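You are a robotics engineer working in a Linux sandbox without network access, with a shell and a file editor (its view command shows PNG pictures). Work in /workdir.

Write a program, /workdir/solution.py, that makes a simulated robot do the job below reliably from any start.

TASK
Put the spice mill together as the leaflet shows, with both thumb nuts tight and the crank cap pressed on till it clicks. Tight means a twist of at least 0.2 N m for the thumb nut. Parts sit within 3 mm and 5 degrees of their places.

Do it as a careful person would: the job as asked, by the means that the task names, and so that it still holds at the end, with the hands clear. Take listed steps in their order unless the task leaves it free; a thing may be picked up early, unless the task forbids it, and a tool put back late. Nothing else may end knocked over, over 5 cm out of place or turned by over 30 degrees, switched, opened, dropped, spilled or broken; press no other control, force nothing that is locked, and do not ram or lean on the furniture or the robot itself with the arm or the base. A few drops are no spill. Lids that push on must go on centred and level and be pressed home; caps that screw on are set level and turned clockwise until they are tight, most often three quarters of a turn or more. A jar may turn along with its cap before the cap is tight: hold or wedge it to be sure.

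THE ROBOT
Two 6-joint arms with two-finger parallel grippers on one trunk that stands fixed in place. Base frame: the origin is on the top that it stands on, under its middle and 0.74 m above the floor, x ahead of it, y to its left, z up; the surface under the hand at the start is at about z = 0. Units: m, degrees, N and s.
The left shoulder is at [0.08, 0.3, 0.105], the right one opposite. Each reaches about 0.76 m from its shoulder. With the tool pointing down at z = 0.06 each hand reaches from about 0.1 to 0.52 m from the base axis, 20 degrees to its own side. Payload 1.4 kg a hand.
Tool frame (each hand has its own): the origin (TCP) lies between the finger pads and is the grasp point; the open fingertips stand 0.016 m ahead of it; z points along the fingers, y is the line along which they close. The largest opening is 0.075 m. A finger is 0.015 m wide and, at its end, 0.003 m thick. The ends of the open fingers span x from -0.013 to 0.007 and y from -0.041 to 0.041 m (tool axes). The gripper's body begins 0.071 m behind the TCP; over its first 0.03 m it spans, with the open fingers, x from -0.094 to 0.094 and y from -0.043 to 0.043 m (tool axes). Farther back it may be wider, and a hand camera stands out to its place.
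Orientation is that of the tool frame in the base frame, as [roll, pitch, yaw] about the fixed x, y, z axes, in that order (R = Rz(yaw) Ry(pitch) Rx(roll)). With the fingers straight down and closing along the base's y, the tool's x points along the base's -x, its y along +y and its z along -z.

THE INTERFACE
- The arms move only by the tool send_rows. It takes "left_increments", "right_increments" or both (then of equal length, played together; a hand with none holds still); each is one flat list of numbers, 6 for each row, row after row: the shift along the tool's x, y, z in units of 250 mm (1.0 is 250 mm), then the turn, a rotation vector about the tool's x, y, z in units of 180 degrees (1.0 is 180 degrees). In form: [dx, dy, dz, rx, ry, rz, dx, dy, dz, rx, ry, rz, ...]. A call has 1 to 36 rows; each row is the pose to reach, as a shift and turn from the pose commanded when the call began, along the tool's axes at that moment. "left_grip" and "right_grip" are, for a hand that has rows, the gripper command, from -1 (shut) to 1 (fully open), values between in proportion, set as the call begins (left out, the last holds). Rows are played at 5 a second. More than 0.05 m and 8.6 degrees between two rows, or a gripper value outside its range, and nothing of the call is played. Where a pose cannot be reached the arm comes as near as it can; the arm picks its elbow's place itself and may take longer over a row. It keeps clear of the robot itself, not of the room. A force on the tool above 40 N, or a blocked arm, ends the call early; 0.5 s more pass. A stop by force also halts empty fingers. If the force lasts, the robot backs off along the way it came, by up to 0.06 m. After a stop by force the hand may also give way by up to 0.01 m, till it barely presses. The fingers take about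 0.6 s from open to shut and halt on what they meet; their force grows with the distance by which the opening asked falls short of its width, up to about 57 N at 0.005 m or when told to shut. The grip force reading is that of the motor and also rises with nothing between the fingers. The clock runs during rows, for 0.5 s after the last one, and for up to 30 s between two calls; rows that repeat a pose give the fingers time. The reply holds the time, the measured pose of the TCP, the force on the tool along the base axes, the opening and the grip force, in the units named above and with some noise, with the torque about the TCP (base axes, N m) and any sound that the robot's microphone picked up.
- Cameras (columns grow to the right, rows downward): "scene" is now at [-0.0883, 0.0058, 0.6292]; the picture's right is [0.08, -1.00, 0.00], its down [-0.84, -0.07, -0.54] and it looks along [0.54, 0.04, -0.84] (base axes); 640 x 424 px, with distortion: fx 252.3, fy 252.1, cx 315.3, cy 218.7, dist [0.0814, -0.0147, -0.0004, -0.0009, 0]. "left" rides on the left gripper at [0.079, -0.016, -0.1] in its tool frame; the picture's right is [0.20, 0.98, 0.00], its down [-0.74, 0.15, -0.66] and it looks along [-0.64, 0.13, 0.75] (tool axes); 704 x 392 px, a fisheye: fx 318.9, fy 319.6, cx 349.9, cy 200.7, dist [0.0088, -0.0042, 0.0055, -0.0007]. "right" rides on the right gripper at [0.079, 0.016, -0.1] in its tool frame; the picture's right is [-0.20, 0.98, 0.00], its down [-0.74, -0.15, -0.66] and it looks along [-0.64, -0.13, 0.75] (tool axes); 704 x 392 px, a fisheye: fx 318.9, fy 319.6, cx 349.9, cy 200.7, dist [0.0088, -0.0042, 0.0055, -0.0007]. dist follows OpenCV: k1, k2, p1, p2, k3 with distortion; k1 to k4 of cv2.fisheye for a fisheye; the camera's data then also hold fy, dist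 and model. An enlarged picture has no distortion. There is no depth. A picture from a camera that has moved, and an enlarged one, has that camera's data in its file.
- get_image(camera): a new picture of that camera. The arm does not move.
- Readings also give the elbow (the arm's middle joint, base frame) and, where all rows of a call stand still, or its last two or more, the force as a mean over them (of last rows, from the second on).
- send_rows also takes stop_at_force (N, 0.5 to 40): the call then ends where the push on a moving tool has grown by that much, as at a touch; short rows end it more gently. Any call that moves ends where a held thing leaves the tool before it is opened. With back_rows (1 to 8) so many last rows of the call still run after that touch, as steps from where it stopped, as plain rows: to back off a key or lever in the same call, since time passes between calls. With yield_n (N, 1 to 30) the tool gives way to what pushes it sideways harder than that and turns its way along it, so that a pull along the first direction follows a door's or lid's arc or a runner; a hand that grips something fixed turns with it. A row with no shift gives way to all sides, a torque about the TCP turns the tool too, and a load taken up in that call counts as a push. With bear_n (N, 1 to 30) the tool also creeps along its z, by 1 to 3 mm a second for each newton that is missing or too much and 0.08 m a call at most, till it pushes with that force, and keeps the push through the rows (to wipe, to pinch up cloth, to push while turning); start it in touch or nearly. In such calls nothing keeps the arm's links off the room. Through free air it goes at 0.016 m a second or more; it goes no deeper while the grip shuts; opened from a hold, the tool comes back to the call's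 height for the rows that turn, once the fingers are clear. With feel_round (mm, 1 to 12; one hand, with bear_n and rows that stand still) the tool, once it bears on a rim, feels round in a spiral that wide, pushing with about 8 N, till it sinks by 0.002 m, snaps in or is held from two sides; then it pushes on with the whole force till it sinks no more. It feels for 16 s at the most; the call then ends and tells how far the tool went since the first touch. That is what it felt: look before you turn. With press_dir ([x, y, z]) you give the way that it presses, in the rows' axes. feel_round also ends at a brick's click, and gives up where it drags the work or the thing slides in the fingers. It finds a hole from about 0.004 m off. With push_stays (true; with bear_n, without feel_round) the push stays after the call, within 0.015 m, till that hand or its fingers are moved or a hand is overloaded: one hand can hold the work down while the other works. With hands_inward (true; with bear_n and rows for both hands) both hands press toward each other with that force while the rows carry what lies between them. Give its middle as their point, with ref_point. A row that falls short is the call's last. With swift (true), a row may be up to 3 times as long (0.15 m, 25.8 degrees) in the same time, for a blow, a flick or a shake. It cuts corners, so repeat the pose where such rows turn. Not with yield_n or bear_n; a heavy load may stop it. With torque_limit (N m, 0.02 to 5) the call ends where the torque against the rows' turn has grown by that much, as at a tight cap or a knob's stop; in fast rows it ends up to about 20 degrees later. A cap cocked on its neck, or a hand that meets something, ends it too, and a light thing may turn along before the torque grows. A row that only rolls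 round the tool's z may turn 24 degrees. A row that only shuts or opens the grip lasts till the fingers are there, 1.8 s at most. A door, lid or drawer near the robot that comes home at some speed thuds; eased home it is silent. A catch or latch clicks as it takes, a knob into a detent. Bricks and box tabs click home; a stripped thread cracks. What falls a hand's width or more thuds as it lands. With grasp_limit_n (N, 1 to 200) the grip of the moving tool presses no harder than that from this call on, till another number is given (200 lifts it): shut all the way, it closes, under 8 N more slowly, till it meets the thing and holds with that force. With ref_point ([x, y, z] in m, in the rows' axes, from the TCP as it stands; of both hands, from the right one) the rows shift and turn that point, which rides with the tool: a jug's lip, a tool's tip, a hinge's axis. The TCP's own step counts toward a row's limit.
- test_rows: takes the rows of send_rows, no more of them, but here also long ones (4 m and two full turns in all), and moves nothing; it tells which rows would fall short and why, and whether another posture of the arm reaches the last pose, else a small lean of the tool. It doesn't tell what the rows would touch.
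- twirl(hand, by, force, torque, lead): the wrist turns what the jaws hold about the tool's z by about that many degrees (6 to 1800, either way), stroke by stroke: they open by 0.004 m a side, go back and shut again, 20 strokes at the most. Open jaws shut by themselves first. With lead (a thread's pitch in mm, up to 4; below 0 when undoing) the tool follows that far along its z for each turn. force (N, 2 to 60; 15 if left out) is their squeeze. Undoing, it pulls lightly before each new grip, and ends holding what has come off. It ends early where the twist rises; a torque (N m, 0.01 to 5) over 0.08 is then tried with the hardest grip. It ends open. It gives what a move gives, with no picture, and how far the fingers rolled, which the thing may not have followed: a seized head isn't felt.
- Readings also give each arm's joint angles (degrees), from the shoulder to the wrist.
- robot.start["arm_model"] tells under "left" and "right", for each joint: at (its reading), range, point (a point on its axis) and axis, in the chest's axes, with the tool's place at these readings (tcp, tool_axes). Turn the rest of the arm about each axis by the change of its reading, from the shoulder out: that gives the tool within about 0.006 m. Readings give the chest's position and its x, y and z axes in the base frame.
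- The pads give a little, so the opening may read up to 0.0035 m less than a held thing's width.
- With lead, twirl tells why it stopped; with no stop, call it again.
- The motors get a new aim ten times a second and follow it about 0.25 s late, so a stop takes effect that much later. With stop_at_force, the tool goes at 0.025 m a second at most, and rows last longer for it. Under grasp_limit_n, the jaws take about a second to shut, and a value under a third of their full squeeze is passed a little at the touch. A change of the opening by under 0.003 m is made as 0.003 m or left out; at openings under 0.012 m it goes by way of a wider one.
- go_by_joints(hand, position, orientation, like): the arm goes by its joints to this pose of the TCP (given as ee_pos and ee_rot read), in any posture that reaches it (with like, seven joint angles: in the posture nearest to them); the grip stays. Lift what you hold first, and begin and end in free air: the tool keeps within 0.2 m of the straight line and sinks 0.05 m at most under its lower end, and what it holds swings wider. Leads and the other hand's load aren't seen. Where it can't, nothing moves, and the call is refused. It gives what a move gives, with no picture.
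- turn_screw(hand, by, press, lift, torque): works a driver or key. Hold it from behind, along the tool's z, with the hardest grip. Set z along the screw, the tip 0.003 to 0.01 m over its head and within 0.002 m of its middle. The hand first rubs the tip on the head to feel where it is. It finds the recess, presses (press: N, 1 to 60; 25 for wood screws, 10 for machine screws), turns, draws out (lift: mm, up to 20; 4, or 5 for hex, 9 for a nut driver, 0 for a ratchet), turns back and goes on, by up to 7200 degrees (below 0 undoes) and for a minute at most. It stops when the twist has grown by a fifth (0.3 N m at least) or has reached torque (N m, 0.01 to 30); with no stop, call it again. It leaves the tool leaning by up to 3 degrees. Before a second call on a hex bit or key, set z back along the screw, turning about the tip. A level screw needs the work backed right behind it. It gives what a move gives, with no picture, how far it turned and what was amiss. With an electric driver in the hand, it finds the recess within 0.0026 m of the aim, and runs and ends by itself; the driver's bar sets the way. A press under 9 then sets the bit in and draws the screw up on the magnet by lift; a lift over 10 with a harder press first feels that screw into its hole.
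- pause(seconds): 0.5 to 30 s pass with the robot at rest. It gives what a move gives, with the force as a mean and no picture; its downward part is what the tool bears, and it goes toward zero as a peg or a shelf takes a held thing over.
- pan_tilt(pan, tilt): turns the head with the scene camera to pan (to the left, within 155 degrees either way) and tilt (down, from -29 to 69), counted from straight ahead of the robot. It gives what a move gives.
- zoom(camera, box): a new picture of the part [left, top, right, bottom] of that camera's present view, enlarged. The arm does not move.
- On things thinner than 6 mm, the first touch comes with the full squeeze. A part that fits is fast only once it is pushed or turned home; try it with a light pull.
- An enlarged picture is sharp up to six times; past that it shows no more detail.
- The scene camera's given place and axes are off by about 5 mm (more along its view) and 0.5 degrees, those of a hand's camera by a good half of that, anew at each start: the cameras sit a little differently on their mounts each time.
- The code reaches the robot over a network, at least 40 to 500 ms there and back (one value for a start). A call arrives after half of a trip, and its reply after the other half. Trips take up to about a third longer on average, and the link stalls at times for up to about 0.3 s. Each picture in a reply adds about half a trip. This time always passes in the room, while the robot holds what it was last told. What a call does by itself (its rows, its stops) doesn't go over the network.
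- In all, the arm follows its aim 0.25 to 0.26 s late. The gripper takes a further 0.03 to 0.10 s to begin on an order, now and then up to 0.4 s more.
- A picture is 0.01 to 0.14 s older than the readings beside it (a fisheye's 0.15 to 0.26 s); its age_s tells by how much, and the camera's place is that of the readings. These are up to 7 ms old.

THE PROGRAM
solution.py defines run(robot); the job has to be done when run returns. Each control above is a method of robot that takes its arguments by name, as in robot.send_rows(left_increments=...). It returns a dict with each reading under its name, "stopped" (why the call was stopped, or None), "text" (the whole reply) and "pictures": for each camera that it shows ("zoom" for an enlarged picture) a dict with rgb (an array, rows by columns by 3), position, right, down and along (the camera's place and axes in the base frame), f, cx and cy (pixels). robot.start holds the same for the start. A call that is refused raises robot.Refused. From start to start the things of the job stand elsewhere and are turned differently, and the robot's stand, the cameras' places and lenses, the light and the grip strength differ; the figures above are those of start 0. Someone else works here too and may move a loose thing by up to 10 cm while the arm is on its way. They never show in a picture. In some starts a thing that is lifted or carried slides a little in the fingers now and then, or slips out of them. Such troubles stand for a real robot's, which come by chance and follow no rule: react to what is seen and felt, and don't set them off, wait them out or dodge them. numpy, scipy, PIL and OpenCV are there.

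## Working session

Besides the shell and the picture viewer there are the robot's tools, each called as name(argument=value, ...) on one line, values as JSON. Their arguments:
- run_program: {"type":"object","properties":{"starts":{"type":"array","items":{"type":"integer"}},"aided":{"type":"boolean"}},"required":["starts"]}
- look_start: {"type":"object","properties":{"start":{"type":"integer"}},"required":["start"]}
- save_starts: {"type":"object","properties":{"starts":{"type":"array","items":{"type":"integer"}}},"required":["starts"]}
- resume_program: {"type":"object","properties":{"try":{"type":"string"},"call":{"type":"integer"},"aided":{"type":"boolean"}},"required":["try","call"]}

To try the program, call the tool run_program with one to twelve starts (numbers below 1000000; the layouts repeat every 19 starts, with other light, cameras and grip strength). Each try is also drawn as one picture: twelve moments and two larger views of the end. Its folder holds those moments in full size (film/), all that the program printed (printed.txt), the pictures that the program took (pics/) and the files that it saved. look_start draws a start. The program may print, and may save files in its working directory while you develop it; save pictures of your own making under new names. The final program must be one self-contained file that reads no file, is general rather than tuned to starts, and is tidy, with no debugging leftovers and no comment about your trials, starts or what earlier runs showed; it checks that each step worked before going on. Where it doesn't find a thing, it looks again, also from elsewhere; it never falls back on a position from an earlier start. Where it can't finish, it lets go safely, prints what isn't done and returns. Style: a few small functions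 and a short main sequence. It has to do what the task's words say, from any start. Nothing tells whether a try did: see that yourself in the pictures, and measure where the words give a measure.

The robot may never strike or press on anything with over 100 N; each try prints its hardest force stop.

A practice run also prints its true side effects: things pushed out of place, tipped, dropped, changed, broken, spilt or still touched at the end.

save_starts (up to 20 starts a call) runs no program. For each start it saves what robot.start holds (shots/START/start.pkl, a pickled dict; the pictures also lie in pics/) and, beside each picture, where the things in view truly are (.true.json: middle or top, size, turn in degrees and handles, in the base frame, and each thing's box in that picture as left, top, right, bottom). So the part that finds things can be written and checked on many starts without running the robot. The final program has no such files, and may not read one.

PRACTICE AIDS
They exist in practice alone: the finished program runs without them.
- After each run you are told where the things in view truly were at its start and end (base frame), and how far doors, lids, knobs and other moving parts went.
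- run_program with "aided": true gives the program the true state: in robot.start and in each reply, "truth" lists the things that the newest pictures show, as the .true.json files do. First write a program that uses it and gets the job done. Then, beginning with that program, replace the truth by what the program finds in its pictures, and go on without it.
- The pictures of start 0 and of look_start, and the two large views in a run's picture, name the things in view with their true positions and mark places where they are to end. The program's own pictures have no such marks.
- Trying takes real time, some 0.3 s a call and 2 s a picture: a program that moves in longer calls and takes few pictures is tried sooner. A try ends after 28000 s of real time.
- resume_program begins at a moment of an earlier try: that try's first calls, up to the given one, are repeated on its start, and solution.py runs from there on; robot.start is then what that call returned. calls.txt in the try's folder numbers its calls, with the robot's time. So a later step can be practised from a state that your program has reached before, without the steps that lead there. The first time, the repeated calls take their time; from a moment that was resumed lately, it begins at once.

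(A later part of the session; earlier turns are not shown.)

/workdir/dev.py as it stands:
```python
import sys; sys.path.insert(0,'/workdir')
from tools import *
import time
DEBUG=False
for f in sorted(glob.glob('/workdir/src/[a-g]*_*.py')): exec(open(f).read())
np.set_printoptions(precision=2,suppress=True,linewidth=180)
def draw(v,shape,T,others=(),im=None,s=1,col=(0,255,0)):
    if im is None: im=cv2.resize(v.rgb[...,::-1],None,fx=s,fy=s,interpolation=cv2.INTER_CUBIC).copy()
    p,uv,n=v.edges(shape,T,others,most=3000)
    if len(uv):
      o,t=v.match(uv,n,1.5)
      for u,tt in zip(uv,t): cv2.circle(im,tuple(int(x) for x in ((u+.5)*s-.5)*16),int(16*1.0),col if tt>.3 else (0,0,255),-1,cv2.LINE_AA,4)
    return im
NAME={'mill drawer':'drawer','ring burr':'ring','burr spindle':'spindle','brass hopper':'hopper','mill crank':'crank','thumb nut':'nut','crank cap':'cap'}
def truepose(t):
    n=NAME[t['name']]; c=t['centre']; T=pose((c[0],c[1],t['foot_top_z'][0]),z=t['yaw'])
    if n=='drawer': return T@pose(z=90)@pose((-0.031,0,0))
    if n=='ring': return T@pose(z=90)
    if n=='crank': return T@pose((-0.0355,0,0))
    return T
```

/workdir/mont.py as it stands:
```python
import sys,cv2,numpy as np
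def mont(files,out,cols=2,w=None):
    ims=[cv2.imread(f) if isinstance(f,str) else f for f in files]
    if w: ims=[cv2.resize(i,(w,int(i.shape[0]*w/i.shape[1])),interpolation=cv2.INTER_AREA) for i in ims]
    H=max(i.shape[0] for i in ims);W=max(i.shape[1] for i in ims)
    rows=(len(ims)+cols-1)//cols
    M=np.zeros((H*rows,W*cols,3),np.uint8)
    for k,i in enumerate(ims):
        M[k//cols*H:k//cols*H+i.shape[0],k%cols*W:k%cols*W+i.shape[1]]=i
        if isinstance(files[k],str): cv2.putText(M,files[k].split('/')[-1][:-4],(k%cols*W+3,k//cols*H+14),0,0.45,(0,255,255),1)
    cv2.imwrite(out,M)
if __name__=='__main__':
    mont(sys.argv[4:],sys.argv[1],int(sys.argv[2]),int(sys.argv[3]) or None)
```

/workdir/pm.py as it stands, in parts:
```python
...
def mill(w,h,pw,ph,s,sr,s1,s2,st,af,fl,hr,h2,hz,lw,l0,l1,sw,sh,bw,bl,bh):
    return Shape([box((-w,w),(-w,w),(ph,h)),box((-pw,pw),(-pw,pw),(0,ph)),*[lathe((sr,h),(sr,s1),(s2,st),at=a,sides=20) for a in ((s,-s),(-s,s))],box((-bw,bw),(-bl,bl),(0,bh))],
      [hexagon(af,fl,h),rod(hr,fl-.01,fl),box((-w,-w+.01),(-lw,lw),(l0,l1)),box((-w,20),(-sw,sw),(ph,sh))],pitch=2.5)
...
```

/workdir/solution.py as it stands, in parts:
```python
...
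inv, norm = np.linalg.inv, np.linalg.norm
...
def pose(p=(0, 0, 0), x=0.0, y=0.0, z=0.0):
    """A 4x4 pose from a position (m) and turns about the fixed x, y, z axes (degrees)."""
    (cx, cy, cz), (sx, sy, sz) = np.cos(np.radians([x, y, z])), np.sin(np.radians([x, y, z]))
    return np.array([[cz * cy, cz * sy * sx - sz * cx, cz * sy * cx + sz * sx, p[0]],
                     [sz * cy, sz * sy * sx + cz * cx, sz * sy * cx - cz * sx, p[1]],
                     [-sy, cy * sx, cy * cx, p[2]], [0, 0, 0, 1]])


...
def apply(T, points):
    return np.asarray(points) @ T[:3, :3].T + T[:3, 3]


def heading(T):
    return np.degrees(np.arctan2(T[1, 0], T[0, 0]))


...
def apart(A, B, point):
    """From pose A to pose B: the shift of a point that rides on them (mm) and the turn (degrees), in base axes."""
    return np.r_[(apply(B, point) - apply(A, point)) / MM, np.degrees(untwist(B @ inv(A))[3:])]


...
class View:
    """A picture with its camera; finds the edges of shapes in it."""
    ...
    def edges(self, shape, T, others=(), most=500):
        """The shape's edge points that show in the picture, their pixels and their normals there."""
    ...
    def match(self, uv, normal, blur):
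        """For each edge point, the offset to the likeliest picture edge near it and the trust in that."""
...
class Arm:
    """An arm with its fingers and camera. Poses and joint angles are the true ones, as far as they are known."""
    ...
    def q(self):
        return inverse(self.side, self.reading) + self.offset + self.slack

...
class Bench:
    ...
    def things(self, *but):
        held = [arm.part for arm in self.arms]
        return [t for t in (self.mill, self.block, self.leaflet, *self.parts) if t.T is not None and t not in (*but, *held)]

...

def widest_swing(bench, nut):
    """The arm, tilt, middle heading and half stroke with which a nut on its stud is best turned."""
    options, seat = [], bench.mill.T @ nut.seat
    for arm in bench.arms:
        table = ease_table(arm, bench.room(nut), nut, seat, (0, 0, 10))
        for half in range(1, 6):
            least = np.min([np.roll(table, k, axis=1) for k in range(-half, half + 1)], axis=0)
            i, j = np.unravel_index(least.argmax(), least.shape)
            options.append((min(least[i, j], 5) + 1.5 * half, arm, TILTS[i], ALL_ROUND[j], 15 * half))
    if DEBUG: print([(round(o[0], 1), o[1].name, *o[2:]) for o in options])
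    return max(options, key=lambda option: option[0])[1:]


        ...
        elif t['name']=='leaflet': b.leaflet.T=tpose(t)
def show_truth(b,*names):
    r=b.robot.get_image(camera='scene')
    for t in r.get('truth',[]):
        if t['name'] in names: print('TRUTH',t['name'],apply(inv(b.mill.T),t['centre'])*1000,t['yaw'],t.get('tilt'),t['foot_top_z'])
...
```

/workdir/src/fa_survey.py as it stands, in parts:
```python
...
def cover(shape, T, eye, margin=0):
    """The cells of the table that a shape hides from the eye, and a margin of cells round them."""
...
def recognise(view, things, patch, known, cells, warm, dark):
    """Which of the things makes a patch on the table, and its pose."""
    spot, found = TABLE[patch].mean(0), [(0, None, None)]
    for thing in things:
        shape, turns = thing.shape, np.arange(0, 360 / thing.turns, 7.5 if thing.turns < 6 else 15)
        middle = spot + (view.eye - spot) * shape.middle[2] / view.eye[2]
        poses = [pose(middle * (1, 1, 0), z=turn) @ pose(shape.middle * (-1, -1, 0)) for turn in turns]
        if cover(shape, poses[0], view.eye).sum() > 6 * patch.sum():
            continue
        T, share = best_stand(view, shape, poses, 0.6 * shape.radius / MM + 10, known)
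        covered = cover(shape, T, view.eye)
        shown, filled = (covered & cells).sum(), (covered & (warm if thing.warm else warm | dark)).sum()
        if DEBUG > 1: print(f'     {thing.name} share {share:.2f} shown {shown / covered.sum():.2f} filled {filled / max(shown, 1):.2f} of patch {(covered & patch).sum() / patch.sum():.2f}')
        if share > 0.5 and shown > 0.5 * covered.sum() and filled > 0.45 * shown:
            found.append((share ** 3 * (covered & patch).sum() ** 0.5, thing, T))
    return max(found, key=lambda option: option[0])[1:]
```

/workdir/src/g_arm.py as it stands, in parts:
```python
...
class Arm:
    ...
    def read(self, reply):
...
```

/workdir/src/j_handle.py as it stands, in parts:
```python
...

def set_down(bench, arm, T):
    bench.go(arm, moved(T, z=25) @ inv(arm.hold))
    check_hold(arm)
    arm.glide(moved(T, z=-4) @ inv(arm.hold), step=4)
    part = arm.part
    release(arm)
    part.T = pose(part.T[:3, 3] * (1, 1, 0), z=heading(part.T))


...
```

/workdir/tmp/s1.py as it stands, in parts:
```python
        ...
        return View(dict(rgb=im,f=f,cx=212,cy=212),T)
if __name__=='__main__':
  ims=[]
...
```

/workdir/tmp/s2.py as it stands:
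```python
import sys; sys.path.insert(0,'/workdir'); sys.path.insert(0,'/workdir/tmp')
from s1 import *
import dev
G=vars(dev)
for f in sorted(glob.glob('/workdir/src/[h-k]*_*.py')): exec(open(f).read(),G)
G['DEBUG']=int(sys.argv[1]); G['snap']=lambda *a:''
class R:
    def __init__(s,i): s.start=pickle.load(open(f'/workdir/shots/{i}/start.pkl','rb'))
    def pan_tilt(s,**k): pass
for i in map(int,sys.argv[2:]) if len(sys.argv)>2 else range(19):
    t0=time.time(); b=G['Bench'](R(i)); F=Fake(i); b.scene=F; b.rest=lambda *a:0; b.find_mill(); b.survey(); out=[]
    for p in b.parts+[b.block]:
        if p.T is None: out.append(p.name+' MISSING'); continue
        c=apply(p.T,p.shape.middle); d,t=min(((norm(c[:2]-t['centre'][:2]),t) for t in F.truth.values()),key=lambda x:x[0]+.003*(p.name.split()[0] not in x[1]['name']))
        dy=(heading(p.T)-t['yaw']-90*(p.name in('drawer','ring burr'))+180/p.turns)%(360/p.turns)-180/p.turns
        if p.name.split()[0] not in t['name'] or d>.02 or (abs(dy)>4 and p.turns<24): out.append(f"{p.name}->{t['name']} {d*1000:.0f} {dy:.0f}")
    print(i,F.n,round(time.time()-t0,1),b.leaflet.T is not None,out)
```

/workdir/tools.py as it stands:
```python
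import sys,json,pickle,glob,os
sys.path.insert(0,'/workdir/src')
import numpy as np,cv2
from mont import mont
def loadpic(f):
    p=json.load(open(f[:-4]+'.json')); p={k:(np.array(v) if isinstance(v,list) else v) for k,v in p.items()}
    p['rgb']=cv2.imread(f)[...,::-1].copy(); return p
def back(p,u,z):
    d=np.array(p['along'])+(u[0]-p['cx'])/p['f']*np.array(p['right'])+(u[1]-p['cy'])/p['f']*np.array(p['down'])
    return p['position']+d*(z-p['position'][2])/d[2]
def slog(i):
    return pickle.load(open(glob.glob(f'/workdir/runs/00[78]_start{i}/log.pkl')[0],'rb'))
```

View /workdir/shots/16/pics/000_scene.png

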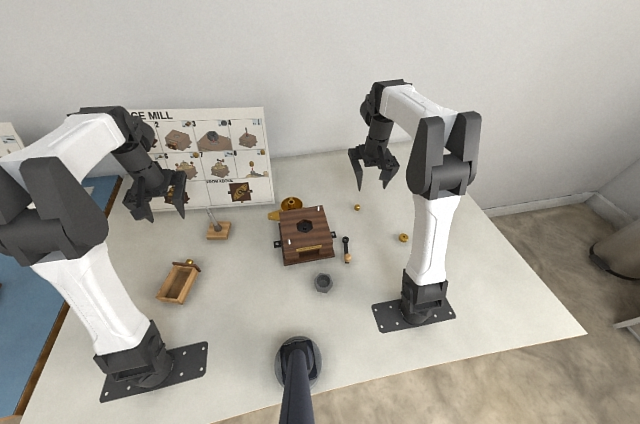

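```bash
cd /workdir && python3 - <<'E'
s=open('src/fa_survey.py').read()
s=s.replace('''        if cover(shape, poses[0], view.eye).sum() > 6 * patch.sum():
            continue''','''        if not 0.3 < cover(shape, poses[0], view.eye).sum() / patch.sum() < 7:
            continue''')
s=s.replace('''        if share > 0.5 and shown > 0.5 * covered.sum() and filled > 0.45 * shown:
            found.append((share ** 3 * (covered & patch).sum() ** 0.5, thing, T))''','''        explained = (covered & patch).sum() / patch.sum()
        if share > 0.55 and shown > (1.1 - share) * covered.sum() and filled > 0.45 * shown and explained > 0.35:
            found.append((share ** 3 * explained ** 0.5, thing, T))''')
open('src/fa_survey.py','w').write(s)
s=open('tmp/s2.py').read()
s=s.replace("if p.name.split()[0] not in t['name'] or","if (p.name.split()[0] not in t['name'] and p.name!='block') or")
s+="    pickle.dump([(t.T) for t in (b.mill,b.block,b.leaflet,*b.parts)]+[F.truth],open(f'/workdir/tmp/lay{i}.pkl','wb'))\n"
open('tmp/s2.py','w').write(s)
E
(python3 tmp/s2.py 0 0 1 2 3 4 5 6 7 8 > tmp/o1.txt &  python3 tmp/s2.py 0 9 10 11 12 13 14 15 16 17 18 > tmp/o2.txt; wait); cat tmp/o1.txt tmp/o2.txt
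```

```text
0 9 10.3 True []
1 9 10.3 True []
2 10 10.9 True []
3 9 10.2 True []
4 9 11.8 True []
5 9 9.2 True []
6 9 10.4 True []
7 9 10.4 True []
8 8 8.9 True ['crank cap MISSING']
9 9 10.4 True []
10 9 10.8 True []
11 9 10.0 True []
12 9 10.0 True []
13 9 10.2 True []
14 9 9.4 True []
15 9 9.7 True ['thumb nut MISSING']
16 9 11.0 True []
17 8 9.8 True ['crank cap MISSING']
18 9 9.3 True []
```

```bash
cd /workdir && cat > exp/common.py <<'E'


import pickle,time
DEBUG=1
np.set_printoptions(precision=2,suppress=True,linewidth=200)
SN=[0]
say=print
LOG=open('log.txt','w')
def print(*a,**k): say(*a,**k,file=LOG,flush=True)
def snap(v,items,tag):
    im=v.rgb[...,::-1].copy()
    for shape,T,others in items:
        p,uv,n=v.edges(shape,T,others,most=1500)
        if len(uv):
            o,t=v.match(uv,n,1.5)
            for u,tt in zip(uv,t): cv2.circle(im,tuple(int(x) for x in u*16),14,(0,255,0) if tt>.3 else (0,0,255),-1,cv2.LINE_AA,4)
    SN[0]+=1; cv2.imwrite(f'd{SN[0]:03d}_{tag}.jpg',im); return f'#{SN[0]}'
NAME={'mill drawer':0,'ring burr':1,'burr spindle':2,'brass hopper':3,'thumb nut':4,'mill crank':6,'crank cap':7}
def tpose(t):
    n=t['name']; c=t['centre']; T=pose((c[0],c[1],max(t['foot_top_z'][0],0)),z=t['yaw'])
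    if n=='mill drawer': return T@pose(z=90)@pose((-0.034,0,0))
    if n in('ring burr',): return T@pose(z=90)
    if n=='burr spindle': return T@pose((0,0,-.008),z=90)
    if n=='mill crank': return T@pose((-0.0355,0,0))
    if n=='leaflet': return T@pose(z=90)@pose((-0.096,0,0))
    return T
def show_truth(b,*names):
    r=b.robot.get_image(camera='scene')
    for t in r.get('truth',[]):
        if t['name'] in names: print('TRUTH',t['name'],apply(inv(b.mill.T),t['centre'])*1000,t['yaw'],t.get('tilt'),t['foot_top_z'])
def report(b):
    for t in (b.mill,b.block,b.leaflet,*b.parts):
        if t.T is None: print('  ',t.name,'MISSING'); continue
        near=[x for x in b.robot.truth.values() if t.name.split()[-1] in x['name']]
        x=min(near,key=lambda x:norm(tpose(x)[:2,3]-t.T[:2,3])) if near else None
        print('  ',t.name,t.T[:3,3]*1000,round(heading(t.T)),apart(tpose(x),t.T,(0,0,0)) if x else '')
class Tap:
    def __init__(s,robot,n=0): s.r=robot; s.n=n; s.start=robot.start; s.Refused=robot.Refused; s.truth={}; s.t=0
    def __getattr__(s,k):
        f=getattr(s.r,k)
        def g(**kw):
            s.n+=1; r=f(**kw); s.last=r; s.t=r.get('time',s.t)
            for x in r.get('truth',[]): s.truth[x['name']+(str(np.round(x['centre'],2)) if x['name']=='thumb nut' else '')]=x
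            t=r['text']
            if r.get('stopped'): print('   STOP',s.n,r['stopped'])
            for l in t.split('\n'):
                if not l.startswith(('time','left_','right_','chest','head pan','taken','left joints allow','right joints allow')) and l!=r.get('stopped'): print('   NOTE',s.n,k,l[:300],{x:r[x] for x in r if not x.startswith(('time','left_','right_','chest','head','text','stopped','pictures','truth','left joints','right joints'))})
            return r
        return g
def save(b,tag):
    st=dict(n=b.robot.n,things=[{k:v for k,v in vars(t).items() if k in('T','fitted')} for t in (b.mill,b.block,b.leaflet,*b.parts)],
      arms=[{k:(b.parts.index(v) if k=='part' and v else v.data if k=='lens' else {} if k=='reply' else v) for k,v in vars(a).items() if k!='robot'} for a in b.arms],
      rest={k:v for k,v in vars(b).items() if isinstance(v,(np.ndarray,int,float,bool))})
    pickle.dump(st,open(f'ck_{tag}.pkl','wb')); print('CHECKPOINT',tag,b.robot.n,'t',b.robot.t)
def load(robot,run,tag):
    import glob
    st=pickle.load(open(glob.glob(f'/workdir/runs/{run}*/ck_{tag}.pkl')[0],'rb'))
    global Arm
    keep=Arm; Arm=lambda *a:None
    b=Bench(Tap(robot,st['n'])); Arm=keep; vars(b).update(st['rest'])
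    for t,d in zip((b.mill,b.block,b.leaflet,*b.parts),st['things']): vars(t).update(d)
    b.arms=[]
    for d in st['arms']:
        a=Arm.__new__(Arm); vars(a).update(d); a.robot=b.robot; a.lens=View(d['lens'],a.mount); a.part=None if d['part'] is None else b.parts[d['part']]; b.arms.append(a)
    return b

LAG=open('lag.txt','w')
def laglog(a,before,aims):
    import sys
    say(sys._getframe(2).f_code.co_name,a.side,a.part.name.replace(' ','_') if a.part else '-',*np.r_[before,a.motors,a.aim-a.offset,a.force].round(2),file=LAG,flush=True)
E
cat > mk.sh <<'E'
#!/bin/bash
cd /workdir
export LC_ALL=C
cat src/[a-z]*_*.py exp/common.py "$@" > /workdir/solution.py
E
./mk.sh; LC_ALL=C ls src; python3 -c "
import os; os.chdir('/tmp'); exec(open('/workdir/solution.py').read())"; python3 -m pyflakes solution.py 2>&1 | head
cat > tmp/p1.py <<'E'
import sys; sys.path.insert(0,'/workdir')
from dev import *
import dev
G=vars(dev)
for f in sorted(glob.glob('/workdir/src/[h-k]*_*.py')): exec(open(f).read(),G)
src=open('/workdir/exp/common.py').read(); exec(src[src.index('NAME='):src.index('def show_truth')],G)
from dev import *
G['DEBUG']=1; G['snap']=lambda *a:''
class R:
    def __init__(s,i): s.start=pickle.load(open(f'/workdir/shots/{i}/start.pkl','rb'))
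def layout(i):
    b=G['Bench'](R(i)); L=pickle.load(open(f'/workdir/tmp/lay{i}.pkl','rb')); truth=L.pop()
    for t,T in zip((b.mill,b.block,b.leaflet,*b.parts),L): t.T=T
    for p in b.parts:
        if p.T is None:
            c=[G['tpose'](x) for x in truth.values() if x['name']==p.name]
            c=[T for T in c if all(norm(T[:2,3]-q.T[:2,3])>.03 for q in b.things())]
            if c: p.T=c[0]
            else: print('no truth for',p.name)
    return b
def take(b,arm,part,grip): arm.part=part
def set_down(b,arm,T): arm.part.T=T; arm.part=None
G['take']=take; G['set_down']=set_down
if __name__=='__main__':
  for i in map(int,sys.argv[1:]):
    t0=time.time(); b=layout(i); print('== layout',i,b.mill.T[:2,3])
    for part in b.parts:
        if part.T is None: continue
        try:
            if part is b.drawer:
                for p in b.parts[1:]:
                    if G['in_lane'](b,p): 
                        if p is b.spindle: print('SPINDLE IN LANE')
                        else: G['fetch'](b,p,aside=True)
                if G['in_lane'](b,b.block): print('BLOCK IN LANE')
            arm,seat=G['fetch'](b,part); arm.part=None
            if part in b.nuts:
                G['DEBUG']=0; r=G['widest_swing'](b,part); print('  swing',r[0].name,r[1:]); G['DEBUG']=1
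        except G['Trouble'] as e: print('TROUBLE',e); seat=b.mill.T@part.seat
        part.T=seat@pose((0.035*(part is b.drawer),0,0)); part.fitted=True
    print('time',round(time.time()-t0),flush=True)
E
(python3 tmp/p1.py 0 1 2 3 4 5 6 7 8 9 10 11 12 13 14 15 16 17 18 > tmp/o1.txt 2>&1 &) ; sleep 60; cat tmp/o1.txt
```

```text
a_head.py
b_geo.py
c_kin.py
d_shape.py
e_parts.py
f_view.py
fa_survey.py
g_arm.py
h_plan.py
i_bench.py
j_handle.py
k_steps.py
python3.13: No module named pyflakes
== layout 0 [0.33 0.18]
plan drawer -2.6 left 16 0 
relay 3.5 right 40 [ 0.44 -0.3 ] 180.0
plan drawer 3.4 right 0 180 
plan ring burr 8.7 left 0 0 
plan spindle 8.0 left 16 30 
plan hopper 0.8 left 48 -15 
plan thumb nut 8.7 left 8 -45 
  swing left (0, 315, 90)
plan thumb nut 8.0 left 8 -60 
  swing left (16, 315, 75)
plan crank -4.4 left 8 15 
relay -3.4 left 0 [0.2 0. ] 180.0
plan crank cap 2.6 left 24 -15 
time 11
== layout 1 [ 0.33 -0.06]
plan drawer 5.7 left 16 0 
plan ring burr 6.4 left 16 -60 
plan spindle 7.1 right 24 15 
plan hopper 3.8 right 24 -105 
plan thumb nut 6.2 right 24 -15 
  swing right (0, 0, 60)
plan thumb nut 6.5 right 24 15 
  swing left (24, 315, 75)
plan crank 1.7 right 32 165 
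plan crank cap 5.8 right 16 75 
time 2
== layout 2 [ 0.33 -0.12]
plan drawer -2.2 right 8 0 
relay 5.0 right 0 [ 0.17 -0.03] 59.99999999999999
plan drawer 9.0 left 0 180 
plan ring burr 4.9 left 24 -60 
plan spindle 7.1 right 24 0 
plan hopper 3.9 right 24 -105 
plan thumb nut 9.4 right 0 -45 
  swing right (0, 345, 75)
plan thumb nut 8.1 left 16 -30 
  swing left (24, 300, 60)
plan crank -2.7 right 32 165 
relay 1.6 right 0 [ 0.16 -0.02] -90.00000000000001
plan crank 0.9 left 40 15 
plan crank cap 5.6 right 16 105 
time 10
== layout 3 [ 0.32 -0.02]
plan drawer -1.1 right 0 180 
relay 9.0 left 0 [0.35 0.42] -59.99999999999999
plan drawer 8.9 left 0 180 
plan ring burr 6.3 left 0 -60 
plan spindle 8.0 left 16 -75 
plan hopper 3.8 right 24 -105 
plan thumb nut 9.0 right 0 -15 
  swing right (8, 0, 75)
plan thumb nut 8.5 right 8 105 
  swing left (24, 315, 75)
plan crank 2.2 right 24 165 
plan crank cap 3.5 left 16 75 
time 4
== layout 4 [ 0.32 -0.02]
plan crank -4.9 right 16 165 aside
relay 2.9 left 8 [ 0.19 -0.14] -90.00000000000001
plan drawer 1.7 left 0 180 
plan ring burr 7.7 left 8 -60 
plan spindle 7.1 left 24 -60 
plan hopper 4.1 right 24 -75 
plan thumb nut 9.0 right 0 -15 
  swing right (8, 0, 75)
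plan thumb nut 7.8 left 8 -90 
  swing left (24, 315, 75)
plan crank 2.6 left 32 15 
plan crank cap 4.3 left 24 0 
time 7
== layout 5 [0.33 0.03]
plan thumb nut 9.9 left 0 -60 aside
relay 10.0 right 0 [ 0.13 -0.09] 0.0
plan drawer 1.2 left 0 180 
plan ring burr 8.3 left 0 0 
plan spindle 8.1 left 16 0 
plan hopper 3.0 right 32 -90 
plan thumb nut 7.9 right 16 15 
  swing right (16, 75, 30)
plan thumb nut 8.0 left 16 -75 
  swing left (24, 315, 75)
plan crank -3.9 right 24 165 
relay 3.1 right 0 [0.16 0.04] -90.00000000000001
plan crank 2.6 right 32 165 
plan crank cap 5.4 left 16 60 
time 11
== layout 6 [0.33 0.03]
plan drawer -0.5 right 8 180 
relay 7.3 left 8 [0.13 0.1 ] -90.00000000000001
plan drawer 7.1 right 0 180 
plan ring burr 8.3 left 0 -60 
plan spindle 8.1 left 16 -75 
plan hopper 2.8 right 32 -105 
plan thumb nut 7.9 right 16 30 
  swing right (16, 75, 30)
plan thumb nut 8.0 left 16 -30 
  swing left (24, 315, 75)
plan crank 2.1 right 32 165 
plan crank cap -3.7 left 24 -30 
relay 1.1 left 0 [0.13 0.  ] -30.00000000000003
plan crank cap 5.8 left 16 -45 
time 7
```

run_program(starts=[3], aided=true)

```text
start 3: the program crashed; ended at 104 s after 51 calls; force stops 0; side effects: none; picture: runs/034_start3/film.png
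truly, at the start (base frame, m): mill drawer middle [0.306, 0.155, 0.02], turned -95.0 degrees; ring burr middle [0.147, 0.193, 0.013], turned -107.0 degrees; burr spindle middle [0.334, 0.295, 0.063], turned -103.0 degrees; brass hopper middle [0.427, -0.169, 0.032], turned 39.0 degrees; mill crank middle [0.198, -0.121, 0.016], turned -44.0 degrees; thumb nut middle [0.211, 0.078, 0.009], turned 63.0 degrees; thumb nut middle [0.42, -0.364, 0.009], turned -179.0 degrees; crank cap middle [0.255, 0.261, 0.009], turned 131.0 degrees; spindle block middle [0.334, 0.295, 0.008], turned -103.0 degrees; leaflet middle [0.578, 0.182, 0.133], turned -97.0 degrees
truly, at the end (base frame, m): mill drawer middle [0.381, 0.12, 0.02], turned -93.0 degrees; ring burr middle [0.147, 0.193, 0.013], turned -107.0 degrees; burr spindle middle [0.334, 0.295, 0.063], turned -103.0 degrees; brass hopper middle [0.427, -0.169, 0.032], turned 39.0 degrees; mill crank middle [0.198, -0.121, 0.016], turned -44.0 degrees; thumb nut middle [0.211, 0.078, 0.009], turned 63.0 degrees; thumb nut middle [0.42, -0.364, 0.009], turned -179.0 degrees; crank cap middle [0.255, 0.261, 0.009], turned 131.0 degrees; spindle block middle [0.334, 0.295, 0.008], turned -103.0 degrees; leaflet middle [0.578, 0.182, 0.133], turned -97.0 degrees
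Traceback (most recent call last):
  File "solution.py", line 1292, in run
    go_on(bench)
    ~~~~~^^^^^^^
  File "solution.py", line 1299, in go_on
    step(bench, part)
    ~~~~^^^^^^^^^^^^^
  File "solution.py", line 1124, in fit_drawer
    arm, seat = fetch(bench, drawer)
                ~~~~~^^^^^^^^^^^^^^^
  File "solution.py", line 1057, in fetch
    take(bench, arm, part, grip)
    ~~~~^^^^^^^^^^^^^^^^^^^^^^^^
  File "solution.py", line 961, in take
    raise Trouble(f"the {part.name} is not where it was")
<run_path>.Trouble: the drawer is not where it was
```

```bash
cd /workdir; tail -n +122 tmp/o1.txt | grep -E "layout|relay|TROUBLE|LANE|aside| -[0-9]\.[0-9] |no truth|swing.* (15|30|45)\)"; cat $(ls -d runs/* | tail -1)/log.txt | head -150
```

```text
== layout 9 [0.33 0.17]
plan crank -4.3 left 8 15 
relay -3.3 left 0 [0.2 0. ] 180.0
== layout 10 [0.27 0.03]
plan crank cap 4.6 right 16 60 aside
relay 6.1 left 0 [ 0.19 -0.12] 119.99999999999999
plan drawer -3.0 left 0 180 
relay -1.6 left 0 [0.29 0.27] 59.99999999999999
plan crank -5.0 left 16 15 
relay 2.7 right 0 [ 0.29 -0.21] -59.99999999999999
== layout 11 [ 0.33 -0.02]
plan thumb nut 9.6 left 0 -90 aside
relay 9.6 right 0 [0.13 0.12] 0.0
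plan crank -1.5 right 24 165 
relay 3.1 right 0 [ 0.19 -0.17] -90.00000000000001
== layout 12 [ 0.33 -0.03]
plan thumb nut 9.4 left 0 -75 aside
relay 9.5 left 0 [0.13 0.09] 0.0
relay 3.0 right 0 [ 0.25 -0.17] -90.00000000000001
== layout 13 [ 0.32 -0.02]
plan thumb nut 9.6 left 0 -75 aside
relay 9.6 left 0 [0.28 0.24] 59.99999999999999
== layout 14 [ 0.32 -0.06]
== layout 15 [ 0.33 -0.07]
plan ring burr 8.8 right 0 60 aside
relay 8.9 right 0 [ 0.37 -0.33] -59.99999999999999
== layout 16 [ 0.33 -0.06]
plan ring burr 8.8 right 0 60 aside
relay 8.9 left 0 [0.13 0.09] -30.00000000000003
plan crank -5.3 right 16 165 
relay 0.1 right 0 [ 0.13 -0.05] -90.00000000000001
== layout 17 [0.32 0.18]
plan thumb nut 7.6 left 0 -90 aside
relay 8.2 right 16 [0.37 0.  ] -30.00000000000003
plan crank -4.3 left 8 15 aside
relay -3.3 left 8 [ 0.35 -0.09] -59.99999999999999
plan drawer -2.2 left 16 0 
relay -1.0 left 16 [ 0.19 -0.14] -90.00000000000001
plan thumb nut -0.0 left 0 75 
relay 3.3 left 40 [ 0.16 -0.06] -120.00000000000001
plan crank -4.3 left 8 15 
relay -3.3 left 8 [0.2 0. ] 180.0
plan crank cap -2.0 left 8 105 
relay 3.3 left 0 [0.22 0.  ] -90.00000000000001
   NOTE 4 zoom 2.39 times; it has an f, cx and cy of its own {'2.39 times; it has an f, cx and cy of its own': ''}
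mount left [ 2.66 -1.08 -1.83 -0.02  0.04 -0.1 ] 0.52
   NOTE 8 zoom 2.37 times; it has an f, cx and cy of its own {'2.37 times; it has an f, cx and cy of its own': ''}
mount right [-1.23  0.81  1.05 -0.01  0.04  0.31] 0.53
mill 0.7741366183743082 [ 0.32 -0.02] 0.6094611389295567
   NOTE 11 zoom 3.39 times; it has an f, cx and cy of its own {'3.39 times; it has an f, cx and cy of its own': ''}
leaflet 0.6183611208481927 [0.46 0.19] -6.247896624939727
   NOTE 14 zoom 2.90 times; it has an f, cx and cy of its own {'2.90 times; it has an f, cx and cy of its own': ''}
  patch [ 0.43 -0.17] 2605 hopper #1
   NOTE 15 zoom 3.07 times; it has an f, cx and cy of its own {'3.07 times; it has an f, cx and cy of its own': ''}
  patch [0.31 0.16] 1767 drawer #2
   NOTE 16 zoom 3.99 times; it has an f, cx and cy of its own {'3.99 times; it has an f, cx and cy of its own': ''}
  patch [ 0.05 -0.55] 1271 None #3
   NOTE 17 zoom 3.97 times; it has an f, cx and cy of its own {'3.97 times; it has an f, cx and cy of its own': ''}
  patch [0.33 0.3 ] 876 block #4
   NOTE 18 zoom 3.99 times; it has an f, cx and cy of its own {'3.99 times; it has an f, cx and cy of its own': ''}
  patch [0.14 0.2 ] 537 ring burr #5
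   NOTE 19 zoom 4.11 times; it has an f, cx and cy of its own {'4.11 times; it has an f, cx and cy of its own': ''}
  patch [0.03 0.53] 485 None #6
   NOTE 20 zoom 4.01 times; it has an f, cx and cy of its own {'4.01 times; it has an f, cx and cy of its own': ''}
  patch [ 0.19 -0.12] 365 crank #7
   NOTE 21 zoom 3.99 times; it has an f, cx and cy of its own {'3.99 times; it has an f, cx and cy of its own': ''}
  patch [ 0.42 -0.36] 195 thumb nut #8
   NOTE 22 zoom 4.00 times; it has an f, cx and cy of its own {'4.00 times; it has an f, cx and cy of its own': ''}
  patch [0.21 0.08] 154 thumb nut #9
   NOTE 23 zoom 3.97 times; it has an f, cx and cy of its own {'3.97 times; it has an f, cx and cy of its own': ''}
  patch [0.25 0.26] 89 crank cap #10
  sight 0.82 [-12.72  -4.35   0.34  -2.12  -1.21   0.16] #11
   NOTE 26 zoom 1.43 times; it has an f, cx and cy of its own {'1.43 times; it has an f, cx and cy of its own': ''}
  sight 0.79 [-0.58  0.21 -0.29  0.05  0.04 -0.15] #12
  sight 0.80 [-3.46  0.57 15.27  1.79 -0.65  0.2 ] #13
   NOTE 29 zoom 2.43 times; it has an f, cx and cy of its own {'2.43 times; it has an f, cx and cy of its own': ''}
  sight 0.72 [ 0.03 -0.33 -0.44  0.02  0.22 -0.06] #14
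  sight 0.85 [  4.48   3.26 -15.85   0.16   2.68   0.89] #15
   NOTE 32 zoom 1.39 times; it has an f, cx and cy of its own {'1.39 times; it has an f, cx and cy of its own': ''}
  sight 0.76 [-0.06 -0.28 -0.11  0.04  0.1   0.05] #16
  sight 0.81 [ 1.27  5.54 10.34 -0.94 -2.64  0.24] #17
   NOTE 35 zoom 2.42 times; it has an f, cx and cy of its own {'2.42 times; it has an f, cx and cy of its own': ''}
  sight 0.76 [ 0.52 -0.61 -0.82 -0.04  0.17 -0.28] #18
  sight 0.82 [-13.63   9.64   1.01   1.07  -2.26  -0.27] #19
   NOTE 39 zoom 1.41 times; it has an f, cx and cy of its own {'1.41 times; it has an f, cx and cy of its own': ''}
  sight 0.85 [ 0.32 -0.05 -0.4   0.05  0.08  0.02] #20
  sight 0.85 [-5.24  4.33  7.98 -3.91 -0.83  0.14] #21
   NOTE 42 zoom 2.38 times; it has an f, cx and cy of its own {'2.38 times; it has an f, cx and cy of its own': ''}
  sight 0.72 [ 1.26  0.16 -0.94 -0.02  0.1  -0.16] #22
  sight 0.85 [  4.02 -13.26   9.22   4.59  -5.69  -1.51] #23
   NOTE 45 zoom 2.44 times; it has an f, cx and cy of its own {'2.44 times; it has an f, cx and cy of its own': ''}
  sight 0.77 [ 0.47  1.2   0.51 -0.28  0.21 -0.05] #24
  sight 0.84 [-4.26 15.34 -7.83 -2.6   0.13  0.42] #25
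   NOTE 48 zoom 2.23 times; it has an f, cx and cy of its own {'2.23 times; it has an f, cx and cy of its own': ''}
  sight 0.78 [ 0.28 -0.19 -0.68 -0.22 -0.05 -0.17] #26
calib [-0.23  0.22 -0.19 -1.91 -0.82 -0.34 -0.2   0.03 -0.14 -1.78  0.23 -0.39 18.8  -4.51  0.06] rms 0.9639480877038531
   mill [334.69 -22.12  -0.  ] 0 [162.22  74.22  -0.    -0.     0.    44.46]
   block [340.61 289.55  -0.  ] 78 [   6.61   -5.45   -0.     -0.     -0.   -178.69]
   leaflet [476.41 186.05  -6.74] -6 [-6.31 -7.65 -6.74  0.3  -0.19  0.81]
   drawer [278.9  152.69  -0.  ] -3 [ 6.77 -5.27 -0.    0.    0.    1.9 ]
   ring burr [157.5  187.24  -0.  ] 43 [10.5  -5.76 -0.   -0.    0.   60.33]
   spindle [340.61 289.55  -0.  ] 78 [ 6.61 -5.45 -0.    0.    0.   91.31]
   hopper [ 435.   -165.94   -0.  ] 39 [ 8.    3.06 -0.    0.    0.    0.1 ]
   thumb nut [ 430.95 -358.88   -0.  ] 1 [ 10.95   5.12  -0.     0.    -0.   179.8 ]
   thumb nut [221.78  74.62  -0.  ] 0 [ 10.78  -3.38  -0.    -0.     0.   -63.22]
   crank [184.74 -97.45  -0.  ] -44 [12.28 -1.12 -0.    0.    0.   -0.06]
   crank cap [262.81 254.    -0.  ] -2 [   7.81   -7.     -0.      0.      0.   -132.77]
CHECKPOINT wake 48 t 90.1
plan drawer -1.6 left 8 0 
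relay 6.0 left 0 [0.16 0.08] -149.99999999999997
   NOTE 51 zoom 1.99 times; it has an f, cx and cy of its own {'1.99 times; it has an f, cx and cy of its own': ''}
  spot drawer 0.36 [ 27.39 -25.58  17.78  -0.51  -0.94  -0.55] #27
```

```bash
cd /workdir && grep -H -E "^(calib|mill|mount)" runs/0[12]*/log.txt runs/03[0-3]*/log.txt runs/0*/printed.txt | head -40; cd runs/034_start3; rm -f ../../tmp/a.png; python3 ../../mont.py ../../tmp/a.png 4 400 d011* d012* d013* d014* d019* d021* d023* d027*
```

```text
runs/021_start3/log.txt:mount left [ 2.71 -1.72 -1.83 -0.04  0.03  0.07] 0.51
runs/021_start3/log.txt:mount right [-1.17  1.41  1.04  0.01  0.04  0.11] 0.53
runs/021_start3/log.txt:mill [315.02 -16.06] 0.41594896172764395 0.7670371115004564
runs/021_start3/log.txt:calib [-0.37  0.02 -0.34 -1.58 -0.87 -0.66 -0.1  -0.07 -0.38 -1.57  0.08 -0.43 18.79 -4.3  -0.02] rms 1.0225824536188504
runs/024_start3/log.txt:mount left [ 2.71 -1.72 -1.82 -0.04  0.03  0.07] 0.51
runs/024_start3/log.txt:mount right [-1.18  1.42  1.05  0.02  0.04  0.13] 0.53
runs/024_start3/log.txt:mill [315.82 -15.81] 0.45430954965398757 0.7710266852380586
runs/024_start3/log.txt:calib [-0.28  0.01  0.05 -1.77 -1.04 -0.71 -0.1  -0.16  0.06 -1.75  0.09 -0.45 16.49 -5.2  -0.05] rms 1.1717215171038329
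runs/016_start3/printed.txt:mount left [ 0. -0. -0. -0.  0. -0.] 0.5202380076958744
runs/016_start3/printed.txt:mount right [-0.    0.    0.   -0.    0.    0.01] 0.5268304314223102
runs/017_start13/printed.txt:mount left [-0.    0.    0.    0.   -0.   -0.01] 0.5563283652927412
runs/017_start13/printed.txt:mount right [ 0.  0. -0. -0.  0.  0.] 0.5461156350090618
runs/017_start4/printed.txt:mount left [-0.  0. -0. -0.  0. -0.] 0.5116713944690034
runs/017_start4/printed.txt:mount right [-0.    0.   -0.01  0.    0.    0.  ] 0.49883383684458854
runs/018_start3/printed.txt:mount left [ 2.71 -1.72 -1.83 -0.04  0.03  0.07] 0.51
runs/018_start3/printed.txt:mount right [-1.17  1.41  1.04  0.01  0.04  0.11] 0.53
runs/018_start3/printed.txt:mill [315.03 -16.03] 0.5183425720521349 0.7751957352861616
runs/019_start3/printed.txt:mount left [ 2.71 -1.72 -1.83 -0.04  0.03  0.07] 0.51
runs/019_start3/printed.txt:mount right [-1.17  1.41  1.04  0.01  0.04  0.12] 0.53
runs/019_start3/printed.txt:mill [315.42 -15.7 ] 0.5975215548098194 0.7560138889857128
runs/020_start3/printed.txt:mount left [ 2.71 -1.72 -1.83 -0.04  0.03  0.07] 0.51
runs/020_start3/printed.txt:mount right [-1.18  1.42  1.07  0.02  0.04  0.13] 0.53
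runs/020_start3/printed.txt:mill [315.07 -15.91] 0.45579896871457276 0.7692404765731289
runs/020_start5/printed.txt:mount left [ 0.24 -2.36 -1.36  0.01 -0.   -0.06] 0.54
runs/020_start5/printed.txt:mount right [-8.49 -4.42  2.16  0.06 -0.02 -0.12] 0.45
runs/020_start5/printed.txt:mill [334.12  29.39] -0.015784410249406314 0.7940114211435546
```

View /workdir/tmp/a.png

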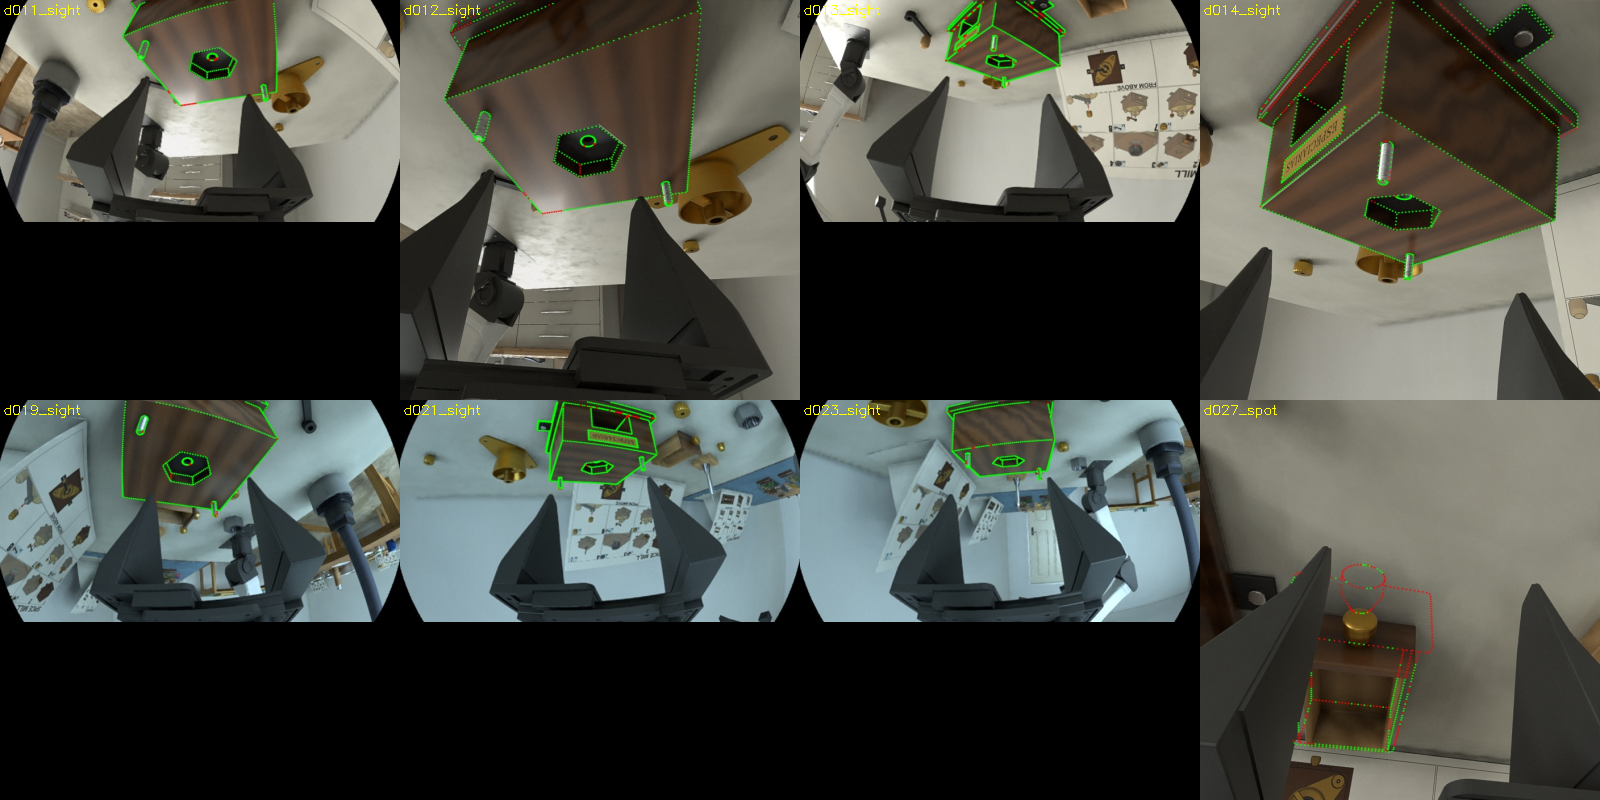

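```bash
cd /workdir && head -40 runs/021_start3/log.txt | tail -22; cat runs/034_start3/calls.txt | tail -8; ls runs/034_start3/film; sed -n 1,60p runs/034_start3/calls.txt | cut -c1-150 | head -12
```

```text
  sight 0.72 [ 1.83  0.43 -0.18  0.13  0.28 -0.39] #16
calib [-0.37  0.02 -0.34 -1.58 -0.87 -0.66 -0.1  -0.07 -0.38 -1.57  0.08 -0.43 18.79 -4.3  -0.02] rms 1.0225824536188504
CHECKPOINT wake 36
plan drawer [((np.float64(9.329234876575356), 16, 0, 0), 'left'), ((np.float64(8.990792351852049), 24, 0, 0), 'right')]
  spot drawer 0.59 [-1.2   3.21  0.97 -0.27 -0.34 -0.09] #17
  spot drawer 0.53 [-1.64  0.65 -0.64  0.18 -0.51  0.41] #18
  hold drawer 64.1 0.57 [-1.8  -0.2  -0.57  0.21  0.16  0.79] #19
route margin -5.986766517162323
  hold drawer 64.1 0.52 [ 0.07  0.1   0.85 -0.05 -0.7   0.06] #20
  sight 0.71 [-1.58  0.66 -0.77  0.41  0.5  -0.06] #21
  align [16.36 -1.79  2.74 -0.93  0.06  0.82]
  sight 0.70 [-1.17  1.09  0.35  0.56  1.33  0.24] #22
  align [ 2.03 -3.31  1.57 -0.38 -1.09 -0.11]
  sight 0.68 [-0.98  1.18  0.45  0.52  1.02  0.1 ] #23
  align [ 1.99 -1.21  0.8  -0.08 -0.57  0.26]
  sight 0.68 [-0.7   1.29  0.39  0.6   1.03  0.05] #24
  align [ 2.12 -0.21  0.77  0.01 -0.47  0.5 ]
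CHECKPOINT entry 73
   adv 56.1 [-65.13   0.63  -1.08   0.34   1.07  -0.45] [-5.8  5.3 -0.6]
65.12356070349175
  sight 0.70 [-1.68  0.93  0.84  0.41  1.27  0.15] #25
  hold drawer 64.1 0.56 [-0.09  0.03  0.09  0.04  0.09  0.02] #26
44 83.5 s get_image
45 85.8 s zoom
46 90.1 s send_rows
47 90.4 s get_image
48 93.0 s zoom
49 99.5 s send_rows
50 103.2 s send_rows
51 103.5 s zoom
00_0s.png
01_10s.png
02_14s.png
03_18s.png
04_28s.png
05_35s.png
06_49s.png
07_56s.png
08_69s.png
09_83s.png
10_90s.png
11_104s.png
1 1.4 s send_rows
2 4.1 s send_rows
3 5.2 s go_by_joints
4 5.5 s zoom
5 7.6 s send_rows
6 10.2 s send_rows
7 11.3 s go_by_joints
8 11.6 s zoom
9 13.5 s pan_tilt
10 13.8 s get_image
11 15.1 s zoom
12 16.1 s get_image
```

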